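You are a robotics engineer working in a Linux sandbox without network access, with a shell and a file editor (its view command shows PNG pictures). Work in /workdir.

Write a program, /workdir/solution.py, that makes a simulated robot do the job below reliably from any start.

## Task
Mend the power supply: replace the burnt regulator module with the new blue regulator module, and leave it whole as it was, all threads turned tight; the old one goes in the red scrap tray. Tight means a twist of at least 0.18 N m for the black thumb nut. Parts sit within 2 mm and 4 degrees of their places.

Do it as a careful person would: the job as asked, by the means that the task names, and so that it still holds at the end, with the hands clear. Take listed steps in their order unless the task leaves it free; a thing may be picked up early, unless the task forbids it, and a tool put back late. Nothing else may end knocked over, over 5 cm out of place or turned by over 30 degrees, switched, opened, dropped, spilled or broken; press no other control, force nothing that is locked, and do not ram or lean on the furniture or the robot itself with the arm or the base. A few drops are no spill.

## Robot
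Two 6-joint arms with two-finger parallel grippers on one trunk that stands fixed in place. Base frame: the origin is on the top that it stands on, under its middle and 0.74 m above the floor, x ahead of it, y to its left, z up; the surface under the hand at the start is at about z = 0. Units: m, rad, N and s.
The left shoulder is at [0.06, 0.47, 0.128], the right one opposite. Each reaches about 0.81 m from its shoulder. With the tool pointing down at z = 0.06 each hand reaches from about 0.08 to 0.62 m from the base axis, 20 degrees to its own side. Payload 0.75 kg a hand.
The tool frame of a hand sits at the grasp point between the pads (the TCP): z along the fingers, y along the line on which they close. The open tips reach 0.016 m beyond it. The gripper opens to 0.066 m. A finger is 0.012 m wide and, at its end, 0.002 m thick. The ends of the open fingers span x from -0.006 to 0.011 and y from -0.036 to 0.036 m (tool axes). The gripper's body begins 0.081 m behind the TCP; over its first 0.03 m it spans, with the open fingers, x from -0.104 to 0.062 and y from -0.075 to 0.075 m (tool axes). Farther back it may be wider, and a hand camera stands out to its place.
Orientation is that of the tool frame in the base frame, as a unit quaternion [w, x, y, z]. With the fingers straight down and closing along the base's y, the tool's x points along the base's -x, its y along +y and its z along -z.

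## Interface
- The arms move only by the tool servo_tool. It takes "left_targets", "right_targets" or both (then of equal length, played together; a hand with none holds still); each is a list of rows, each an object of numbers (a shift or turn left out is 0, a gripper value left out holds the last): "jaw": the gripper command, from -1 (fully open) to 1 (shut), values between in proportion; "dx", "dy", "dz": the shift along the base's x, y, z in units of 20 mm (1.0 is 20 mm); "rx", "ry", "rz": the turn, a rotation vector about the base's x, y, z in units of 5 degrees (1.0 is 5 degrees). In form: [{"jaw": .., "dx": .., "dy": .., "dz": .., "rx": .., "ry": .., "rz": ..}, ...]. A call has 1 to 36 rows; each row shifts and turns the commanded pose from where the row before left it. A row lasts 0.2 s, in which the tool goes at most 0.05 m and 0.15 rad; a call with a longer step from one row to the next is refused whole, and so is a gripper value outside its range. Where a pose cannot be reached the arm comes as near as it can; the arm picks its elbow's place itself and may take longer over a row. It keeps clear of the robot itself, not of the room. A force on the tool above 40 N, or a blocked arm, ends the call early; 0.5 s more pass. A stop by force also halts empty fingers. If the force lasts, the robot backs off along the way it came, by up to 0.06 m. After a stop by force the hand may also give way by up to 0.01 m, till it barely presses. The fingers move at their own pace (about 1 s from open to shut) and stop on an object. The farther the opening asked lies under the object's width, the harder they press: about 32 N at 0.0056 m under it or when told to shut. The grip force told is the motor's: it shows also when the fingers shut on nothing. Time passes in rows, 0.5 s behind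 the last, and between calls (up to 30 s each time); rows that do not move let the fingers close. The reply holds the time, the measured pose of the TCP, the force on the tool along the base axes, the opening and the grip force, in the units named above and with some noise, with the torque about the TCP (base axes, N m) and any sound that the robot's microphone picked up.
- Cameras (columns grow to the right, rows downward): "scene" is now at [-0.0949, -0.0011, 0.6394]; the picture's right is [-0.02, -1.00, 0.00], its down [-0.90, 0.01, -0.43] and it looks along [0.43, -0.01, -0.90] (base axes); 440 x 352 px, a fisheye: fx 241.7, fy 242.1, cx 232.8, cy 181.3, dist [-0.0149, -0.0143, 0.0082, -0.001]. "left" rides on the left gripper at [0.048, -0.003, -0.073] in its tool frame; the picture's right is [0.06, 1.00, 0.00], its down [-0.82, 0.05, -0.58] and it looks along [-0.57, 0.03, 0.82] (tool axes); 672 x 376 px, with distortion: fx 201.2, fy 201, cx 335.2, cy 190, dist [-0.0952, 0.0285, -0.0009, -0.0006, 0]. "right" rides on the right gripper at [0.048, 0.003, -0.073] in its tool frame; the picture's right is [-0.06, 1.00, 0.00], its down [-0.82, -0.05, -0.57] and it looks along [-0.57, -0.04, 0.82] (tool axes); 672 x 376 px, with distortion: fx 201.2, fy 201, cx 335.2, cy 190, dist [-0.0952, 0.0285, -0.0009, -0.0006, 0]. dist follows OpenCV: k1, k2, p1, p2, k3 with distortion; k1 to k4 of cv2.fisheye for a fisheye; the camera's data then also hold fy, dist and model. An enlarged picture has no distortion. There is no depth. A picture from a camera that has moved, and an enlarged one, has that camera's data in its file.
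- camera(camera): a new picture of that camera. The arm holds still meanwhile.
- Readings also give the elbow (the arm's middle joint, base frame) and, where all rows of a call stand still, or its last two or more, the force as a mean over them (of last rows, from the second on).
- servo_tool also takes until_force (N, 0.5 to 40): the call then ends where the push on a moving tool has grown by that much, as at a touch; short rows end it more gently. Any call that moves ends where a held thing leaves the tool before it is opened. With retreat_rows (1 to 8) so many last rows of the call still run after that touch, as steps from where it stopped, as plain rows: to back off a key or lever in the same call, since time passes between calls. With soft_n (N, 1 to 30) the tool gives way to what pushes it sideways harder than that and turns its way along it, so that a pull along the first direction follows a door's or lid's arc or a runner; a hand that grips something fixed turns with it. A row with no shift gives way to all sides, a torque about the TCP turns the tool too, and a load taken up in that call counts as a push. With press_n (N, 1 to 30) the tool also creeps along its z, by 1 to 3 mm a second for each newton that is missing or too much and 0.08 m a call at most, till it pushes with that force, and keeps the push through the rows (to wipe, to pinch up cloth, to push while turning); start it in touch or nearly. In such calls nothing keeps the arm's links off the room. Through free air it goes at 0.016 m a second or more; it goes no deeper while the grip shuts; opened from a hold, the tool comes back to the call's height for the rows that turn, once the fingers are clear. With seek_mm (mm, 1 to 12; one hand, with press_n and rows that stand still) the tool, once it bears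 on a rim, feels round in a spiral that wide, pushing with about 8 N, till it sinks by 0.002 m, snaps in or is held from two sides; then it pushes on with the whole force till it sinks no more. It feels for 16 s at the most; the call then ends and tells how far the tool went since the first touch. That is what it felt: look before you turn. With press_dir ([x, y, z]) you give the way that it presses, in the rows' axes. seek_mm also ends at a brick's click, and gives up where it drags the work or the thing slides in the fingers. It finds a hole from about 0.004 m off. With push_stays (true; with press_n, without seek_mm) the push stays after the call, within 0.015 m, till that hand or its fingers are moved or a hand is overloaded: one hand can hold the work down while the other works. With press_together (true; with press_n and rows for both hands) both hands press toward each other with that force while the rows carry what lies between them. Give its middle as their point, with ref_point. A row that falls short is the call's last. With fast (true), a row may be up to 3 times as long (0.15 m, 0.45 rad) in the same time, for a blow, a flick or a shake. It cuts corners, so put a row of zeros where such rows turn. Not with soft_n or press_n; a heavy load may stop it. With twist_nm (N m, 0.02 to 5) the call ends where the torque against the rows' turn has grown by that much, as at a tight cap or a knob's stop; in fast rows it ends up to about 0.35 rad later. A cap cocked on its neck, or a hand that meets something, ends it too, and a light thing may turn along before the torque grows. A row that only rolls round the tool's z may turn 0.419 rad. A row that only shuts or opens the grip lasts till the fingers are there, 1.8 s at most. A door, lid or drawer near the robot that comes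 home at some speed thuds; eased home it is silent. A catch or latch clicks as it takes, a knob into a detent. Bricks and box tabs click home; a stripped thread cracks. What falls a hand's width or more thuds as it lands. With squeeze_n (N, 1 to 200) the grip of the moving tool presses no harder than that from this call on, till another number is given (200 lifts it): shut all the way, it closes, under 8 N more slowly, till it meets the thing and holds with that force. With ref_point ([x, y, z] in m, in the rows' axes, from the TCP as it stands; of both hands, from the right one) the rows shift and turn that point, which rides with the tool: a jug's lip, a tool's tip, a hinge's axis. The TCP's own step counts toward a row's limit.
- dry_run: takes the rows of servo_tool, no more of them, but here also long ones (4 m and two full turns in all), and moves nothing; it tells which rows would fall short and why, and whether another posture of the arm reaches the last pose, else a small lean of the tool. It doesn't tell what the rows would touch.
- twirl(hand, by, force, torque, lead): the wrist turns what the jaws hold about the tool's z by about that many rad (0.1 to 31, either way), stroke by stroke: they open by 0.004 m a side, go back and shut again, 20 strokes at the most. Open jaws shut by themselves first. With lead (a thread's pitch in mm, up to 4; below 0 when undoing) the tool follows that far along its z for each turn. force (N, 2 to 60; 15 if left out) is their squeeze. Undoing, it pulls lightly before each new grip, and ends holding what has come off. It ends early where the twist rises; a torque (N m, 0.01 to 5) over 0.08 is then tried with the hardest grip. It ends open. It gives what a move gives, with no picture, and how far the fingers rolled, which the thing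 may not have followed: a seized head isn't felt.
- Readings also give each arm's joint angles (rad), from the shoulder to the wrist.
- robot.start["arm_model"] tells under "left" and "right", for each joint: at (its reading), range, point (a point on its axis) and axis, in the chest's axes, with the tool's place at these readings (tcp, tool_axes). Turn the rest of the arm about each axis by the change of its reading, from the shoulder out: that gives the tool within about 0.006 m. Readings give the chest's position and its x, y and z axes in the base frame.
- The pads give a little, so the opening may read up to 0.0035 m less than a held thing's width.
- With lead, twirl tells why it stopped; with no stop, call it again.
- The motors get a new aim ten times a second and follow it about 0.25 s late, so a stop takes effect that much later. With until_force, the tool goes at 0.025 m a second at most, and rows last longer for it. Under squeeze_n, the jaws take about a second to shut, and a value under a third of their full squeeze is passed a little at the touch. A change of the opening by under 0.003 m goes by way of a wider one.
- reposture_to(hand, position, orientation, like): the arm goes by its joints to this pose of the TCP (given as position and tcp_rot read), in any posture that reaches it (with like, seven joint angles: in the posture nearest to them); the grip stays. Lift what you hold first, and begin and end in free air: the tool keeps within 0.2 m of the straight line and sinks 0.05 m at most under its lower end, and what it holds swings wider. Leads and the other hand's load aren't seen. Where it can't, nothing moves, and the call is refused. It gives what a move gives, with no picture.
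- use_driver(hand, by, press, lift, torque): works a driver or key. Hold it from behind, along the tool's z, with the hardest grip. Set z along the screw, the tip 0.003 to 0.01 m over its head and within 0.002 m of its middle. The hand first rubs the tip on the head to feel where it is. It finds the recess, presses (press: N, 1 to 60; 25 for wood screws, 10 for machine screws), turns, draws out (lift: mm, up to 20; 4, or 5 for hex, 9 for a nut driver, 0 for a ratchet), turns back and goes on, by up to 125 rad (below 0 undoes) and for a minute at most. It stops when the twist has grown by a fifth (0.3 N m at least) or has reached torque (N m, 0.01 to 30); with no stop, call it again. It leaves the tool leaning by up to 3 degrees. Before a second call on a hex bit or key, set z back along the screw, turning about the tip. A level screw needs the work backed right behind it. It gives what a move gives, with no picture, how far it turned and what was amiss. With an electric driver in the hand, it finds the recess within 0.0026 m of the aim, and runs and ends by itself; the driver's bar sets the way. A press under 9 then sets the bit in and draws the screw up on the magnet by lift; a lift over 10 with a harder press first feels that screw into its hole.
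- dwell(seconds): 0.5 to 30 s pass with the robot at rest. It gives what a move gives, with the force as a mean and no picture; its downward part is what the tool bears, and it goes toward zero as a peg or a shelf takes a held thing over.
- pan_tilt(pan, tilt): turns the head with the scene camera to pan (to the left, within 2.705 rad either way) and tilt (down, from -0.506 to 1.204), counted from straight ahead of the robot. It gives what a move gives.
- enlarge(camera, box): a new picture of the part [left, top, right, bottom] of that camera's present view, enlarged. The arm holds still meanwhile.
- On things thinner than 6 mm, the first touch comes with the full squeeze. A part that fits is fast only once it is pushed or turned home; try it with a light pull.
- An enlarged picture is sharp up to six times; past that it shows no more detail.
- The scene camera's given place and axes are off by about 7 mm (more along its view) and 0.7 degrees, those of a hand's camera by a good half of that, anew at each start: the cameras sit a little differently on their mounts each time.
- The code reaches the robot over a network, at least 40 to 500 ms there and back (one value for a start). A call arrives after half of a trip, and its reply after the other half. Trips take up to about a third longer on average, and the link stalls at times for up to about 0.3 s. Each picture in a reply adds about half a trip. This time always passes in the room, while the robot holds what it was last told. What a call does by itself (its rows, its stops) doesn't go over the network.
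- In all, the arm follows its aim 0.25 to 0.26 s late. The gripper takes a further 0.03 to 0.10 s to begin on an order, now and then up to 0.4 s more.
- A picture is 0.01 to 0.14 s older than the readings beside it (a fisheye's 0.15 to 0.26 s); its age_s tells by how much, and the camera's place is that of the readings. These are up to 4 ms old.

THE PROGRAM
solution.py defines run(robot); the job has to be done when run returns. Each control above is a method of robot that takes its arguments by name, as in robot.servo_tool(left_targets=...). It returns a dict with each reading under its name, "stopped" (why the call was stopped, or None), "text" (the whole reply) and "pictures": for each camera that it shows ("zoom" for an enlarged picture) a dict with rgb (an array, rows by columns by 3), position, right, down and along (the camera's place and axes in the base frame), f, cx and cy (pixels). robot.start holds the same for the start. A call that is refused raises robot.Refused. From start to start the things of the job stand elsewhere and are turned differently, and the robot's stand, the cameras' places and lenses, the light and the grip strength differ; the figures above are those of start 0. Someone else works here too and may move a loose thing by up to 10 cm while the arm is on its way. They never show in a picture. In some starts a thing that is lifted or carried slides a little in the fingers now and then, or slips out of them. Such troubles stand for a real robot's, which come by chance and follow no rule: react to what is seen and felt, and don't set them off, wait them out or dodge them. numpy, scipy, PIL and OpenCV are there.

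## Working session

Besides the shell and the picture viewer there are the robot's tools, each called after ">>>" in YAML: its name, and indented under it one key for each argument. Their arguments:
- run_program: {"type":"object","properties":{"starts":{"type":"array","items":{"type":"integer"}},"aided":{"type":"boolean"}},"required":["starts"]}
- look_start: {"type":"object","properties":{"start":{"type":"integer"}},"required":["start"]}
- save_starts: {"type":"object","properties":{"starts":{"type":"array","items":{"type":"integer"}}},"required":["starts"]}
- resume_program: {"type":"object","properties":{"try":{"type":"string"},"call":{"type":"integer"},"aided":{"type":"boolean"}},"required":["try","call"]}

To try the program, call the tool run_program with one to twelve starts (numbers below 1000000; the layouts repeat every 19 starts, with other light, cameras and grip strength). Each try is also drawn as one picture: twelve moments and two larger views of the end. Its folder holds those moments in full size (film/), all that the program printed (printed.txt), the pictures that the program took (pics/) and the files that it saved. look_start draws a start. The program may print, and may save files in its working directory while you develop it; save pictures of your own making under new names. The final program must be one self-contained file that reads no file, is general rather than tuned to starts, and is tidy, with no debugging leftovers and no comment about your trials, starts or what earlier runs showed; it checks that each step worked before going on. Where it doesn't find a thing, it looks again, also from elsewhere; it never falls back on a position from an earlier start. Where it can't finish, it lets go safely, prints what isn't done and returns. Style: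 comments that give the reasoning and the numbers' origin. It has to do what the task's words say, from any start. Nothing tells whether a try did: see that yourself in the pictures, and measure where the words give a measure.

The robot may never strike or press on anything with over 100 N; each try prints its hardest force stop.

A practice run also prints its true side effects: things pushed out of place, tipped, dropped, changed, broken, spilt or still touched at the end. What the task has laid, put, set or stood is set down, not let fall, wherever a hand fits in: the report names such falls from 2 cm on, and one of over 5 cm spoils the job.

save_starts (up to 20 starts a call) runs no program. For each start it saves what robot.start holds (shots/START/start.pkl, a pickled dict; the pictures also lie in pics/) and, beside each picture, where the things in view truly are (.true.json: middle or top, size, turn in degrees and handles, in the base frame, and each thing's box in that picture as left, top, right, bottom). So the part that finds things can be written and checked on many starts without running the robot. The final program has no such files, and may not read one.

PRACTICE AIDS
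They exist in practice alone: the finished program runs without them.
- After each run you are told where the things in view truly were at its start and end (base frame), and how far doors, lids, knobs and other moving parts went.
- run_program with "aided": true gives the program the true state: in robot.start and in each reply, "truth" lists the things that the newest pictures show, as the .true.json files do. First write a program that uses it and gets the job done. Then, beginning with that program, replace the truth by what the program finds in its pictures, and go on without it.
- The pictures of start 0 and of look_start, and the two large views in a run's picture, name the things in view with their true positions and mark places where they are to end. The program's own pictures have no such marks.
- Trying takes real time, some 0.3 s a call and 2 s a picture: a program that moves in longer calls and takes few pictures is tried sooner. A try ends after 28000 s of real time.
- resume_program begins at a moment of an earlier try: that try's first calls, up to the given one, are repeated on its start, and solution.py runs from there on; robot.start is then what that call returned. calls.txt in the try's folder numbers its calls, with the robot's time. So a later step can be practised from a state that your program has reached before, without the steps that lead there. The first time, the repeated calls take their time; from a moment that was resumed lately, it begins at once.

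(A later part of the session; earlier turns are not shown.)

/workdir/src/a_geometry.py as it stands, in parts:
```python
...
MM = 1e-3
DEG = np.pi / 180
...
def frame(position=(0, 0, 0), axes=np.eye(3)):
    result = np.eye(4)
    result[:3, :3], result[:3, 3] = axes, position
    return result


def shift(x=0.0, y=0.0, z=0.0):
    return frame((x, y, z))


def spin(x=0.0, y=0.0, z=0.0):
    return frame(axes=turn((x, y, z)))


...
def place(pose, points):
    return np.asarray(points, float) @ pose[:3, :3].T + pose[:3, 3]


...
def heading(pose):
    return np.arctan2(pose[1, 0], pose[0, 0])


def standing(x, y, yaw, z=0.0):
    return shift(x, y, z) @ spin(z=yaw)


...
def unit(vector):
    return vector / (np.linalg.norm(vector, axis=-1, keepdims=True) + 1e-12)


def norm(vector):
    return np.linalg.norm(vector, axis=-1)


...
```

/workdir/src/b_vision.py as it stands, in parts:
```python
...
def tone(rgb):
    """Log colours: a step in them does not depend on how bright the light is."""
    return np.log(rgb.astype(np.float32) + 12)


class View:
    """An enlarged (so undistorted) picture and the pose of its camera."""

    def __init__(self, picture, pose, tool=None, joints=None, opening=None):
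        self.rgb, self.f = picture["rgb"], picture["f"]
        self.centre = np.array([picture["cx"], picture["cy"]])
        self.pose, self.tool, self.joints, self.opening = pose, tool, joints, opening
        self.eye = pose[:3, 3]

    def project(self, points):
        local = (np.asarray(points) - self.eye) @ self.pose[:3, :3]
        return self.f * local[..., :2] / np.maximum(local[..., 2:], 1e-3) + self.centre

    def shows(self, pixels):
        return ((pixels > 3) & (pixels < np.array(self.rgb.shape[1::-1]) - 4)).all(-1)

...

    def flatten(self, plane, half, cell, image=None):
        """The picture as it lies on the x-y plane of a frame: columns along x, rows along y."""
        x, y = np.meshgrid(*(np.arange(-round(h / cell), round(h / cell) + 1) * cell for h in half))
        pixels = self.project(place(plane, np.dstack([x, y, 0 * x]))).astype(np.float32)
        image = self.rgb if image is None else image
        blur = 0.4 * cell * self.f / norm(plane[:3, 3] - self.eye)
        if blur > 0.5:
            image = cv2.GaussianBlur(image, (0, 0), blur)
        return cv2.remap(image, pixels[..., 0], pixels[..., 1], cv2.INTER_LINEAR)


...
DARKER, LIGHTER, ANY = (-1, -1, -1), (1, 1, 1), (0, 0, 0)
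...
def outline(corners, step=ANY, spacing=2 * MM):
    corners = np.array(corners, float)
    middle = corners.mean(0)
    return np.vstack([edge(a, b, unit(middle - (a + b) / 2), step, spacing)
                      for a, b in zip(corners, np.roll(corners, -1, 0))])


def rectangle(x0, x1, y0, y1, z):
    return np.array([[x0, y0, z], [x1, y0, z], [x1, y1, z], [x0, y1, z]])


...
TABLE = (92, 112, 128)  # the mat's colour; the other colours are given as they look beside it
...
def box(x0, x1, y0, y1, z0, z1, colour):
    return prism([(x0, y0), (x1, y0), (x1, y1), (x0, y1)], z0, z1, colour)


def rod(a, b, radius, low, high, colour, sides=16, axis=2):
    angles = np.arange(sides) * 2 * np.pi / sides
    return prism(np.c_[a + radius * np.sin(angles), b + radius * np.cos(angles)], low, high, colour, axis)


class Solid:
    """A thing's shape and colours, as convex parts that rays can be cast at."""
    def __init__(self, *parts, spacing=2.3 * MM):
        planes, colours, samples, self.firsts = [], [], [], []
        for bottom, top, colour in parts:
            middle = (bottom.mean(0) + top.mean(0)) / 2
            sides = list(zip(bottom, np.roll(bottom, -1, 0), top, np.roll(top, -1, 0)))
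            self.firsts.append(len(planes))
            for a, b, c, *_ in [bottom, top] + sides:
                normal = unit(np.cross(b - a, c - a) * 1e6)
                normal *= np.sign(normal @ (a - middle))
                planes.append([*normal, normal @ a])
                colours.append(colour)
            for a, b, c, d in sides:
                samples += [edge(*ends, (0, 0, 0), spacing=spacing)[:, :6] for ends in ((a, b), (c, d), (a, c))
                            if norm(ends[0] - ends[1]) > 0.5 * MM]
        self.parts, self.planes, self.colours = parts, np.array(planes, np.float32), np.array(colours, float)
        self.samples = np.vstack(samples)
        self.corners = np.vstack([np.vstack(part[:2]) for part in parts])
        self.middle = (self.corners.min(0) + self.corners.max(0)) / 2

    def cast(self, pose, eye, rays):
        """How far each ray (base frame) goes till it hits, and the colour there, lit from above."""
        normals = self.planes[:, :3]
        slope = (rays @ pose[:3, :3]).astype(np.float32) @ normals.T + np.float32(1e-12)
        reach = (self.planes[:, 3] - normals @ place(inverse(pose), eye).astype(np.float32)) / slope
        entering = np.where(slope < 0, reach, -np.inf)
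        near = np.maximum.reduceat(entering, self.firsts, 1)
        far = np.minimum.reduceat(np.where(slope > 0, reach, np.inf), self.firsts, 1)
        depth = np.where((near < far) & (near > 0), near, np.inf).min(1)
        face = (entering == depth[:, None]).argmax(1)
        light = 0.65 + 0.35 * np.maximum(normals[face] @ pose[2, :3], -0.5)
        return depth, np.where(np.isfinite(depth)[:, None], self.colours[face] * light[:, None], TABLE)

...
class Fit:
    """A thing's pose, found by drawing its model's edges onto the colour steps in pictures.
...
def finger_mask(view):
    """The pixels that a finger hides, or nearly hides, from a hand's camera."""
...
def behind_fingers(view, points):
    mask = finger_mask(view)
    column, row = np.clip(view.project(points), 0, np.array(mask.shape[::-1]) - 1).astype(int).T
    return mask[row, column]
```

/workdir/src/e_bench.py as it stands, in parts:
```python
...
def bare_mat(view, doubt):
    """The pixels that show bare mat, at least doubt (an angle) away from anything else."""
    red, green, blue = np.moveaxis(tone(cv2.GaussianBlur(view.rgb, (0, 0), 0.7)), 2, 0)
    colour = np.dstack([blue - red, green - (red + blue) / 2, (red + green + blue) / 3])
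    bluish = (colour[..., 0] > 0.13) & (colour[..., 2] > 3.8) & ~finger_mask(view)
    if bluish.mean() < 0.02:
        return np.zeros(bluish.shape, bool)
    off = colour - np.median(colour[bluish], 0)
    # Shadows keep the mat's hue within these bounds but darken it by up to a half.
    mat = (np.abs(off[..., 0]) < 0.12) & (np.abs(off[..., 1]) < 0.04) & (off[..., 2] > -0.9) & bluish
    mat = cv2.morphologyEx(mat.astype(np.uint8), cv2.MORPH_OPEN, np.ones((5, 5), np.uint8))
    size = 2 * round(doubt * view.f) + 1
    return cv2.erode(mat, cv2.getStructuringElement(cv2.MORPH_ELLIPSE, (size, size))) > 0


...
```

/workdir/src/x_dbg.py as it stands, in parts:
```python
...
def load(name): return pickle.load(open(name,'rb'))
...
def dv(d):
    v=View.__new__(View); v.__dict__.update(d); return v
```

View /workdir/v/m.png

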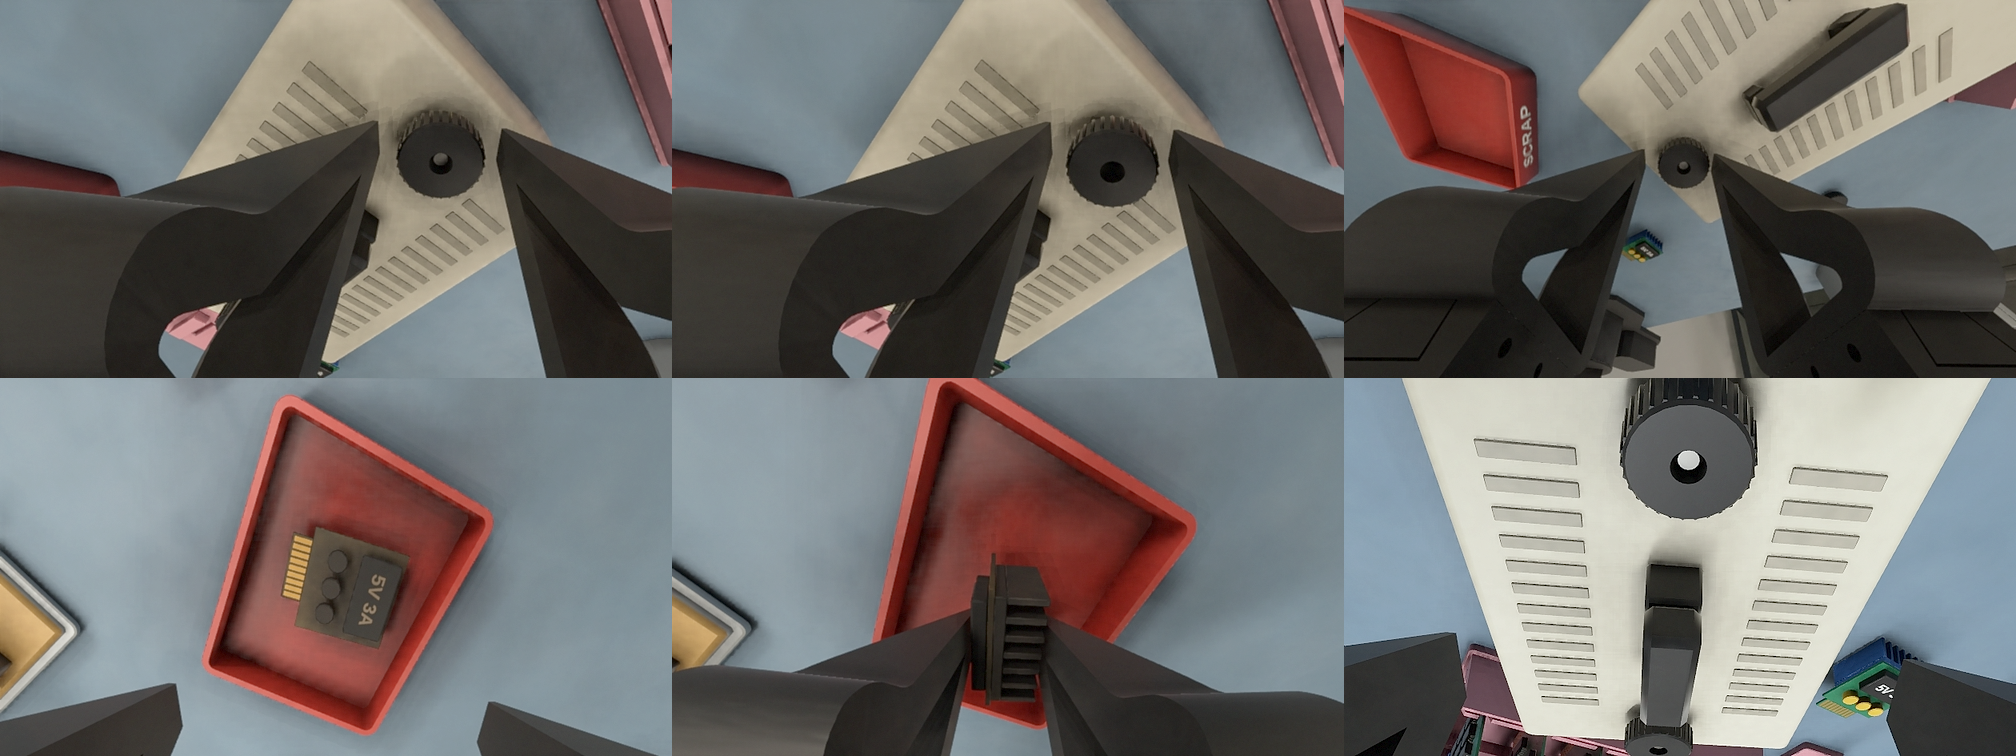

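```bash
cd /workdir && cat > src/c_parts.py <<'E'

# ---------------------------------------------------------------- the parts
# All sizes (mm) and colours were measured in the hand camera's pictures.

BLACK, WHITE, STEEL, BRASS = (43, 42, 42), (175, 178, 178), (143, 147, 149), (190, 150, 65)
BEIGE, RED, GREEN, BLUE = (175, 178, 172), (150, 55, 55), (50, 115, 75), (25, 70, 130)

# The supply's frame lies on the table under its middle, x along its length, towards the socket.
COVER_TOP = 73 * MM
STUDS = (shift(58 * MM), shift(-58 * MM))
STUD_TOP = 84 * MM
SEAT = shift(27 * MM, 0, 18 * MM)  # a module's frame when it is plugged in
SOCKET_TOP = 25 * MM
CHASSIS = Solid(
    box(-78, 78, -53, 53, 0, 6, STEEL), box(-74, 74, -49, 49, 6, 12.5, (150, 118, 76)),
    box(-46.3, 0.2, -1.4, 43.3, 12.5, 53.8, (81, 83, 83)), box(-46.5, 0.4, 12.3, 29.6, 50, 54, WHITE),
    box(-33, -11, -6.2, -1.4, 19, 44, (150, 120, 40)), box(-5.6, 5.6, -39.6, -28.4, 12.5, 20, BLACK),
    rod(-26, -29, 12.3, 12.5, 49.7, (45, 55, 95)), rod(-26, -29, 9.6, 49, 49.9, WHITE),
    box(2, 46, -5, 5, 12.5, 25, WHITE), box(10, 44, 7, 14, 12.5, 33, (75, 115, 175)),
    *[rod(x, 0, 5.7, 12.5, 70, BRASS, 6) for x in (-58, 58)],
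    *[rod(x, 0, 3, 70, 83.5, STEEL, 10) for x in (-58, 58)])
COVER = Solid(box(-78, 78, -53, 53, 8, 73, BEIGE), box(-22, 22, -7, 7, 73, 97, BLACK))
VENT_CENTRES = [(8 * MM * i, y) for i in range(-6, 7) for y in (-32 * MM, 32 * MM)]
VENTS = np.vstack([outline(rectangle(x - 2 * MM, x + 2 * MM, y - 10 * MM, y + 10 * MM, COVER_TOP), DARKER, 4 * MM)
                   for x, y in VENT_CENTRES])
NUT_HEIGHT = 12 * MM
NUT = Solid(rod(0, 0, 12.3, 0, 12, BLACK, 24), rod(0, 0, 3.3, 11, 12.05, (12, 12, 12), 16), spacing=1.1 * MM)
TRAY = Solid(box(-45, 45, -37, 37, 0, 4, (120, 40, 40)), box(-50, -45, -42, 42, 0, 28, RED),
             box(45, 50, -42, 42, 0, 28, RED), box(-45, 45, -42, -37, 0, 28, RED), box(-45, 45, 37, 42, 0, 28, RED))


def module_solid(board, capacitor, sink):
    """A regulator module: z up from the end of its tab, x across it, y towards the heat sink."""
    return Solid(box(-15, 9, -0.8, 0.8, 0, 8, (130, 130, 70)), box(-19, 19, -0.8, 0.8, 8, 46, board),
                 box(-15, 15, -5.1, -0.8, 28, 44, (50, 48, 48)), box(-17, 17, 0.8, 3.3, 15, 46, sink),
                 *[rod(x, 19, 4, -5.1, -0.8, capacitor, 12, axis=1) for x in (-10, 0, 10)],
                 *[box(x - 0.7, x + 0.7, 3.3, 15.3, 15, 46, sink) for x in np.linspace(-16.2, 16.2, 7)],
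                 spacing=1.5 * MM)


NEW_MODULE = module_solid(GREEN, (200, 160, 55), BLUE)
OLD_MODULE = module_solid((58, 54, 42), BLACK, BLACK)
# Which way is down when a module lies still. On its side it leans on the board's edge and a fin.
FACE_UP, FACE_DOWN, ON_SIDE, ON_OTHER_SIDE, ON_HEAD = (0, 1, 0), (0, -1, 0), (14.5, 2.1, 0), (-14.5, 2.1, 0), (0, 0, 1)
MODULE_DOWNS = (FACE_UP, FACE_DOWN, ON_SIDE, ON_OTHER_SIDE, ON_HEAD)
UPRIGHT = (0, 0, -1)


class Thing:
    """A part of the job, the ways it can lie, and where it was last known to be."""

    def __init__(self, name, solid, downs=(UPRIGHT,), symmetry=1):
        self.name, self.solid, self.symmetry = name, solid, symmetry
        self.rests = [self.resting(down) for down in downs]
        self.radius = norm(solid.corners - solid.middle).max()
        self.pose = None

    def resting(self, down):
        """The thing's pose when it lies over the origin with a direction of its own pointing down."""
        pose = frame(axes=Rotation.align_vectors([UPRIGHT], [down])[0].as_matrix())
        x, y, _ = place(pose, self.solid.middle)
        return shift(-x, -y, -place(pose, self.solid.corners)[:, 2].min()) @ pose

    def guesses(self, view, centre, half, count=3):
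        """The likeliest poses within half (m) of a point, by matching drawings with a bird's-eye view."""
        cell, found = self.radius / 14, []
        image = tone(view.rgb)
        image[finger_mask(view)] = np.median(image, (0, 1))
        grid = np.moveaxis(np.indices((35, 35))[::-1] - 17, 0, 2).reshape(-1, 2) * cell + centre[:2]
        for rest in self.rests:
            top = 0.8 * place(rest, self.solid.corners)[:, 2].max()
            flat = view.flatten(shift(*centre[:2], top), (half + 17 * cell,) * 2, cell, image)
            spread = sum(cv2.blur(c * c, (35, 35)) - cv2.blur(c, (35, 35)) ** 2 for c in cv2.split(flat))[17:-17, 17:-17]
            rays = unit(np.insert(grid, 2, top, 1) - view.eye)
            for yaw in np.arange(0, 359 / self.symmetry, 10) * DEG:
                pose = standing(*centre[:2], yaw) @ rest
                drawing = tone(self.solid.cast(pose, view.eye, rays)[1]).reshape(35, 35, 3)
                drawing = cv2.GaussianBlur(drawing, (0, 0), 0.6)
                # Like a correlation, but a match in contrast counts too.
                scores = 2 * cv2.matchTemplate(flat, drawing, cv2.TM_CCOEFF) / 35 ** 2
                scores /= spread + drawing.var((0, 1)).sum()
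                for _ in range(count):
                    _, score, _, at = cv2.minMaxLoc(scores)
                    found.append((score, shift(*(np.array(at) - len(scores) // 2) * cell) @ pose))
                    cv2.circle(scores, at, 12, -1, -1)
        best = []
        for score, pose in sorted(found, key=lambda pair: -pair[0]):
            middle = place(pose, self.solid.middle)
            if len(best) < count and all(norm(middle - place(other, self.solid.middle)) > self.radius for _, other in best):
                best.append((score, pose))
        return best


def cover_edges(view, pose):
    return VENTS[~behind_fingers(view, place(pose, VENTS[:, :3]))]


def find_cover(view, guess):
    """The cover's pose by its two rows of vents, from a guess within 3 cm and 12 degrees."""
    pattern = np.zeros((91, 117), np.float32)
    for x, y in np.round(np.array(VENT_CENTRES) / MM).astype(int):
        pattern[35 + y:56 + y, 56 + x:61 + x] = 1
    best = (-1, None)
    for yaw in np.arange(-12, 13, 3) * DEG:
        plane = guess @ spin(z=yaw) @ shift(z=COVER_TOP)
        grey = tone(view.flatten(plane, (0.1, 0.085), MM)).mean(2)
        dents = cv2.morphologyEx(grey, cv2.MORPH_BLACKHAT, np.ones((1, 9), np.uint8))
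        dents = np.where(dents < 0.7, np.minimum(dents, 0.2), 0).astype(np.float32)
        _, score, _, (x, y) = cv2.minMaxLoc(cv2.matchTemplate(dents, pattern, cv2.TM_CCOEFF_NORMED))
        if score > best[0]:
            best = (score, plane @ shift((x - 42) * MM, (y - 40) * MM, -COVER_TOP))
    fit = Fit([view], best[1], cover_edges, (3 * MM, 2 * MM, MM))
    for _ in range(2):  # the pattern repeats, so try its neighbours too
        fit = max((Fit([view], fit.pose @ shift(k * 8 * MM), cover_edges, (MM, 0.5 * MM)) for k in (0, -1, 1)),
                  key=lambda f: 2 * f.matched - f.expected)
    return fit if fit.share > 0.85 and fit.matched > 120 else None
E
cat > t21.py <<'E'
from dev import *
T={'power supply cover':Thing('c',COVER,symmetry=2),'blue regulator module':Thing('m',NEW_MODULE,MODULE_DOWNS),'red scrap tray':Thing('t',TRAY,symmetry=2)}
for s in (2,3,7,10,12,15):
    d=load(f'runs/022_start{s}/survey.pkl')
    for n,th in T.items():
        tr=[t for t in d['truth'] if t['name']==n and 'centre' in t][-1]; t=time.time(); out=[]
        for k,(vi,c,h) in enumerate([(0,(.25,.2),.27),(1,(.3,.3),.2),(2,(.3,.1),.2)]):
            G=th.guesses(dv(d['S'][vi]),np.array(c),h,2)
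            out.append(' '.join('%.2f/%3.0f'%(sc,norm(place(p,th.solid.middle)[:2]-tr['centre'][:2])/MM) for sc,p in G)+' y%4.0f'%(heading(G[0][1])/DEG-tr['yaw']))
        print(s,n[:6],' | '.join(out),'%.1fs'%(time.time()-t))
E
python3 t21.py
```

```text
2 power  0.45/ 14 0.34/340 y 180 | 0.24/326 0.22/204 y 140 | 0.30/279 y 270 0.1s
2 blue r 0.60/ 10 0.60/275 y   0 | 0.65/ 11 0.65/161 y  12 | 0.61/278 0.59/178 y -20 5.3s
2 red sc 0.87/ 13 0.56/453 y 183 | 0.89/ 14 0.45/222 y 183 | 0.34/370 0.27/489 y 103 0.2s
3 power  0.50/ 13 0.21/209 y 184 | 0.14/245 0.11/362 y 104 | 0.16/112 0.11/195 y 164 0.1s
3 blue r 0.62/ 12 0.60/398 y -95 | 0.51/188 0.51/242 y 135 | 0.62/  9 0.59/ 87 y-105 5.5s
3 red sc 0.78/ 10 0.44/491 y 181 | 0.41/ 32 0.20/158 y 261 | 0.32/204 0.22/336 y 101 0.2s
7 power  0.51/ 19 0.27/273 y 184 | 0.31/269 0.13/399 y 234 | 0.18/236 0.15/307 y 184 0.1s
7 blue r 0.68/ 15 0.67/274 y   3 | 0.69/  3 0.56/218 y-187 | 0.61/283 0.60/487 y-287 5.6s
7 red sc 0.86/ 25 0.53/446 y 180 | 0.87/ 23 y 180 | 0.31/337 0.25/335 y 170 0.2s
10 power  0.53/  4 0.25/406 y 184 | 0.20/379 0.14/228 y  94 | 0.16/269 0.13/342 y 144 0.1s
10 blue r 0.80/ 20 0.58/233 y 180 | 0.75/ 11 0.51/198 y   0 | 0.61/209 0.60/315 y -50 5.5s
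10 red sc 0.85/ 10 0.45/436 y  -2 | 0.33/151 0.22/415 y -32 | 0.86/ 12 0.25/213 y  -2 0.2s
12 power  0.46/ 14 0.22/189 y 177 | 0.16/310 0.13/317 y 177 | 0.21/187 0.19/  8 y 137 0.1s
12 blue r 0.64/  9 0.62/319 y -29 | 0.64/ 18 0.56/296 y -17 | 0.60/311 0.60/492 y  13 5.7s
12 red sc 0.90/ 15 0.50/468 y 179 | 0.76/ 29 y 179 | 0.34/324 0.27/322 y  99 0.2s
15 power  0.43/  7 0.24/393 y 178 | 0.18/369 0.13/286 y 118 | 0.21/ 62 0.14/228 y 178 0.1s
15 blue r 0.73/ 40 0.67/105 y-191 | 0.55/253 0.46/537 y  39 | 0.71/ 38 0.62/ 14 y-191 5.7s
15 red sc 0.88/ 23 0.47/491 y   4 | 0.74/ 29 y   4 | 0.31/335 0.27/185 y -76 0.2s
```

```bash
cd /workdir && python3 - <<'E'
p='/workdir/src/b_vision.py'; s=open(p).read()
s=s.replace('''class View:''','''def tint(rgb):
    """Log colours as brightness, blueness and greenness."""
    return tone(rgb) @ np.array([[1 / 3, -1, -0.5], [1 / 3, 0, 1], [1 / 3, 1, -0.5]], np.float32)


class View:''',1)
s=s.replace('''    def flatten(self''','''    def beside_mat(self):
        """The picture's tints less the mat's, whatever the light and the camera; NaN on the fingers."""
        image, hidden = tint(cv2.GaussianBlur(self.rgb, (0, 0), 0.7)), finger_mask(self)
        bluish = (image[..., 1] > 0.13) & (image[..., 1] < 0.5) & (image[..., 0] > 3.8) & ~hidden
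        image -= np.median(image[bluish], 0) if bluish.mean() > 0.02 else tint(np.array(TABLE))
        image[hidden] = np.nan
        return image

    def flatten(self''',1)
open(p,'w').write(s)
p='/workdir/src/e_bench.py'; s=open(p).read()
i=s.index('    red, green, blue'); j=s.index('    mat = cv2.morph')
s=s[:i]+'''    brightness, blueness, greenness = np.moveaxis(view.beside_mat(), 2, 0)
    # Shadows keep the mat's hue within these bounds, and darken it by up to a half.
    mat = (np.abs(blueness) < 0.12) & (np.abs(greenness) < 0.04) & (brightness > -0.9)
'''+s[j:]
open(p,'w').write(s)
p='/workdir/src/c_parts.py'; s=open(p).read()
s=s.replace('''        image = tone(view.rgb)
        image[finger_mask(view)] = np.median(image, (0, 1))
''','''        image = np.nan_to_num(view.beside_mat()) * STRESS
''')
s=s.replace('''sum(cv2.blur(c * c, (35, 35)) - cv2.blur(c, (35, 35)) ** 2 for c in cv2.split(flat))[17:-17, 17:-17]''','''cv2.boxFilter((flat * flat).sum(2), -1, (35, 35), normalize=False)[17:-17, 17:-17]''')
s=s.replace('''tone(self.solid.cast(pose, view.eye, rays)[1]).reshape(35, 35, 3)
                drawing = cv2.GaussianBlur(drawing, (0, 0), 0.6)''','''tint(self.solid.cast(pose, view.eye, rays)[1]) - tint(np.array(TABLE))
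                drawing = cv2.GaussianBlur(drawing.reshape(35, 35, 3) * STRESS, (0, 0), 0.6)''')
s=s.replace('''cv2.TM_CCOEFF) / 35 ** 2
                scores /= spread + drawing.var((0, 1)).sum()''','''cv2.TM_CCORR) / (spread + (drawing ** 2).sum())''')
s=s.replace("UPRIGHT = (0, 0, -1)\n","UPRIGHT = (0, 0, -1)\nSTRESS = np.float32([1, 1, 2])  # greenness varies about half as much as the other tints do\n")
open(p,'w').write(s)
E
python3 t21.py
cat > t22.py <<'E'
from dev import *
th=Thing('m',NEW_MODULE,MODULE_DOWNS); ims=[];im2=[]
for s in (2,3,7,10,12,15):
    d=load(f'runs/022_start{s}/survey.pkl'); tr=[t for t in d['truth'] if t['name']=='blue regulator module' and 'centre' in t][-1]
    for v in [dv(d['S'][2 if tr['centre'][1]<.15 else 1]),max((dv(w[3]) for w in d['W']),key=lambda v:(not behind_fingers(v,[tr['centre']])[0])*v.shows(v.project(tr['centre']))/norm(v.eye-tr['centre']))]:
        sc,p=th.guesses(v,np.array(tr['centre'][:2]),.03,1)[0]; c=place(p,th.solid.middle); print(s,round(sc,2),end='; ')
        g=np.moveaxis(np.indices((81,81))[::-1]-40,0,2).reshape(-1,2)*MM+c[:2]
        ims.append(v.flatten(shift(*c[:2],.016),(.04,.04),MM)); im2.append(th.solid.cast(p,v.eye,unit(np.insert(g,2,.016,1)-v.eye))[1].reshape(81,81,3).astype(np.uint8))
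grid(ims+im2,cols=12,scale=2)
E
python3 t22.py
```

```text
2 power  0.53/  7 0.47/294 y 180 | 0.52/  6 0.41/191 y 180 | 0.66/ 11 0.45/198 y 180 0.2s
2 blue r 0.73/ 12 0.50/157 y   0 | 0.68/ 11 0.58/273 y   0 | 0.47/153 0.42/ 84 y-120 5.3s
2 red sc 0.94/ 13 0.58/373 y 183 | 0.95/ 14 y 183 | 0.56/367 0.47/375 y 203 0.2s
3 power  0.50/ 13 0.31/268 y 184 | 0.38/ 77 0.26/408 y 214 | 0.47/ 13 0.24/250 y 184 0.2s
3 blue r 0.70/ 10 0.46/383 y   5 | 0.51/548 0.47/488 y 125 | 0.64/ 10 0.45/219 y   5 5.0s
3 red sc 0.93/ 10 y 181 | 0.92/ 12 y 181 | 0.88/ 14 y 181 0.2s
7 power  0.57/ 19 0.37/312 y 184 | 0.35/ 26 0.26/453 y 184 | 0.54/ 15 0.35/344 y 184 0.1s
7 blue r 0.72/ 20 0.48/235 y   3 | 0.71/ 23 0.51/149 y   3 | 0.49/239 0.46/215 y -37 4.6s
7 red sc 0.96/ 25 y 180 | 0.95/ 26 y 180 | 0.78/ 21 0.51/345 y 180 0.2s
10 power  0.65/  4 0.41/401 y 184 | 0.58/  8 0.39/390 y 174 | 0.62/  8 0.21/362 y 184 0.1s
10 blue r 0.77/ 11 0.47/434 y   0 | 0.74/ 11 0.51/380 y   0 | 0.80/  9 0.45/295 y -10 4.5s
10 red sc 0.96/ 10 y  -2 | 0.46/464 y-102 | 0.95/  7 y  -2 0.2s
12 power  0.41/ 14 0.39/205 y 177 | 0.29/264 0.22/352 y 157 | 0.39/ 12 0.34/188 y 177 0.1s
12 blue r 0.75/ 14 0.47/292 y   3 | 0.69/ 14 0.52/198 y   3 | 0.44/256 0.44/235 y 173 4.5s
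12 red sc 0.96/ 15 y 179 | 0.95/ 18 y 179 | 0.85/  7 0.50/322 y 109 0.2s
15 power  0.46/  7 0.37/393 y 178 | 0.30/119 0.30/379 y 158 | 0.42/ 12 0.27/274 y 178 0.1s
15 blue r 0.73/ 18 0.51/219 y  -1 | 0.56/567 0.53/223 y  29 | 0.68/ 19 0.50/221 y  19 4.4s
15 red sc 0.96/ 18 y   4 | 0.95/ 20 y   4 | 0.88/ 18 0.53/341 y -76 0.2s
2 0.67; 2 0.67; 3 0.66; 3 0.51; 7 0.69; 7 0.61; 10 0.75; 10 0.61; 12 0.68; 12 0.58; 15 0.79; 15 0.66; 
```

View /workdir/v/m.png

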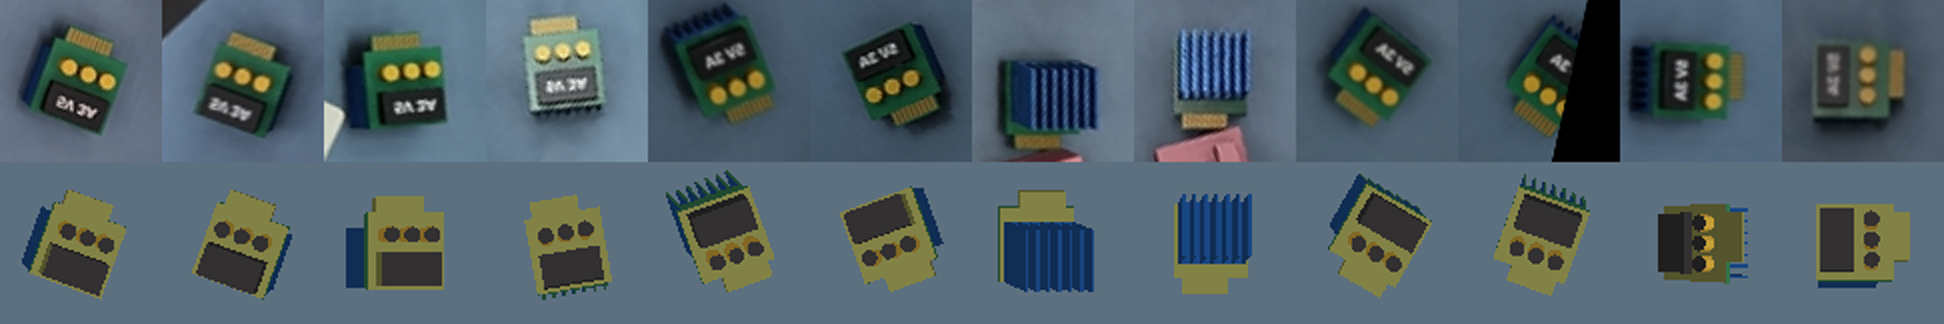

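```bash
cd /workdir && python3 - <<'E'
p='/workdir/src/b_vision.py'; s=open(p).read()
old=s[s.index("        depth = np.where((near < far)"):s.index("        light = ")]
s=s.replace(old,'''        depths = np.where((near < far) & (near > 0), near, np.inf)
        depth = depths.min(1)
        face = ((entering == depth[:, None]) & (self.owners == depths.argmin(1)[:, None])).argmax(1)
''')
s=s.replace('''        self.samples = np.vstack(samples)
''','''        self.owners = np.searchsorted(self.firsts, np.arange(len(planes)), "right") - 1
        self.samples = np.vstack(samples)
''')
s=s.replace("light = 0.65 + 0.35 * np.maximum(normals[face] @ pose[2, :3], -0.5)","light = 0.55 + 0.45 * np.maximum(normals[face] @ pose[2, :3], -0.5)")
open(p,'w').write(s)
p='/workdir/src/c_parts.py'; s=open(p).read()
s=s.replace("359 / self.symmetry, 10)","359 / self.symmetry, 12)").replace("(130, 130, 70)","(150, 130, 70)").replace("(50, 115, 75)","(50, 105, 75)").replace("(175, 178, 172), (150, 55","(195, 195, 180), (150, 55")
open(p,'w').write(s)
E
python3 t21.py; python3 t22.py
```

```text
2 power  0.56/  7 0.50/294 y 184 | 0.54/  6 0.45/326 y 184 | 0.66/ 11 0.49/189 y 172 0.1s
2 blue r 0.85/ 12 0.43/282 y   4 | 0.90/ 12 0.57/273 y   4 | 0.40/341 0.40/279 y  76 4.0s
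2 red sc 0.94/ 13 0.59/370 y 175 | 0.95/ 14 y 175 | 0.57/371 0.47/362 y 199 0.2s
3 power  0.54/ 13 0.33/268 y 184 | 0.39/ 73 0.26/408 y 208 | 0.51/ 13 0.26/250 y 184 0.1s
3 blue r 0.81/ 10 0.48/394 y   5 | 0.52/549 0.46/488 y 125 | 0.83/ 12 0.41/117 y   5 3.9s
3 red sc 0.93/ 10 y 185 | 0.92/ 12 y 185 | 0.89/ 14 y 185 0.1s
7 power  0.62/ 19 0.38/312 y 178 | 0.39/ 26 0.28/362 y 178 | 0.59/ 15 0.39/344 y 178 0.1s
7 blue r 0.78/ 20 0.47/407 y  -1 | 0.88/ 22 0.51/149 y  -1 | 0.45/239 0.43/290 y -37 3.7s
7 red sc 0.96/ 25 y 182 | 0.95/ 23 y 182 | 0.78/ 21 0.52/345 y 182 0.1s
10 power  0.69/  4 0.44/406 y 174 | 0.58/  8 0.43/390 y 174 | 0.64/  8 0.23/362 y 186 0.1s
10 blue r 0.80/  9 0.46/447 y   0 | 0.78/  9 0.52/380 y   0 | 0.86/ 12 0.47/ 21 y   0 3.6s
10 red sc 0.96/ 10 y  -6 | 0.48/464 y-102 | 0.95/  7 y  -6 0.1s
12 power  0.45/ 14 0.42/205 y 185 | 0.31/269 0.24/352 y 185 | 0.43/ 12 0.37/188 y 185 0.1s
12 blue r 0.81/ 14 0.45/295 y  -1 | 0.89/ 14 0.53/198 y  -1 | 0.40/497 0.36/313 y 213 3.6s
12 red sc 0.96/ 15 y 183 | 0.94/ 18 y 183 | 0.85/  7 0.51/322 y 111 0.1s
15 power  0.50/ 14 0.41/393 y 184 | 0.33/379 0.30/298 y 112 | 0.46/ 12 0.29/284 y 184 0.1s
15 blue r 0.79/ 18 0.47/432 y  -7 | 0.57/567 0.47/219 y  29 | 0.81/ 15 0.44/222 y  -7 3.7s
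15 red sc 0.96/ 18 y   0 | 0.96/ 20 y   0 | 0.88/ 18 0.53/341 y -84 0.2s
2 0.9; 2 0.86; 3 0.85; 3 0.49; 7 0.87; 7 0.83; 10 0.79; 10 0.61; 12 0.9; 12 0.78; 15 0.83; 15 0.68; 
```

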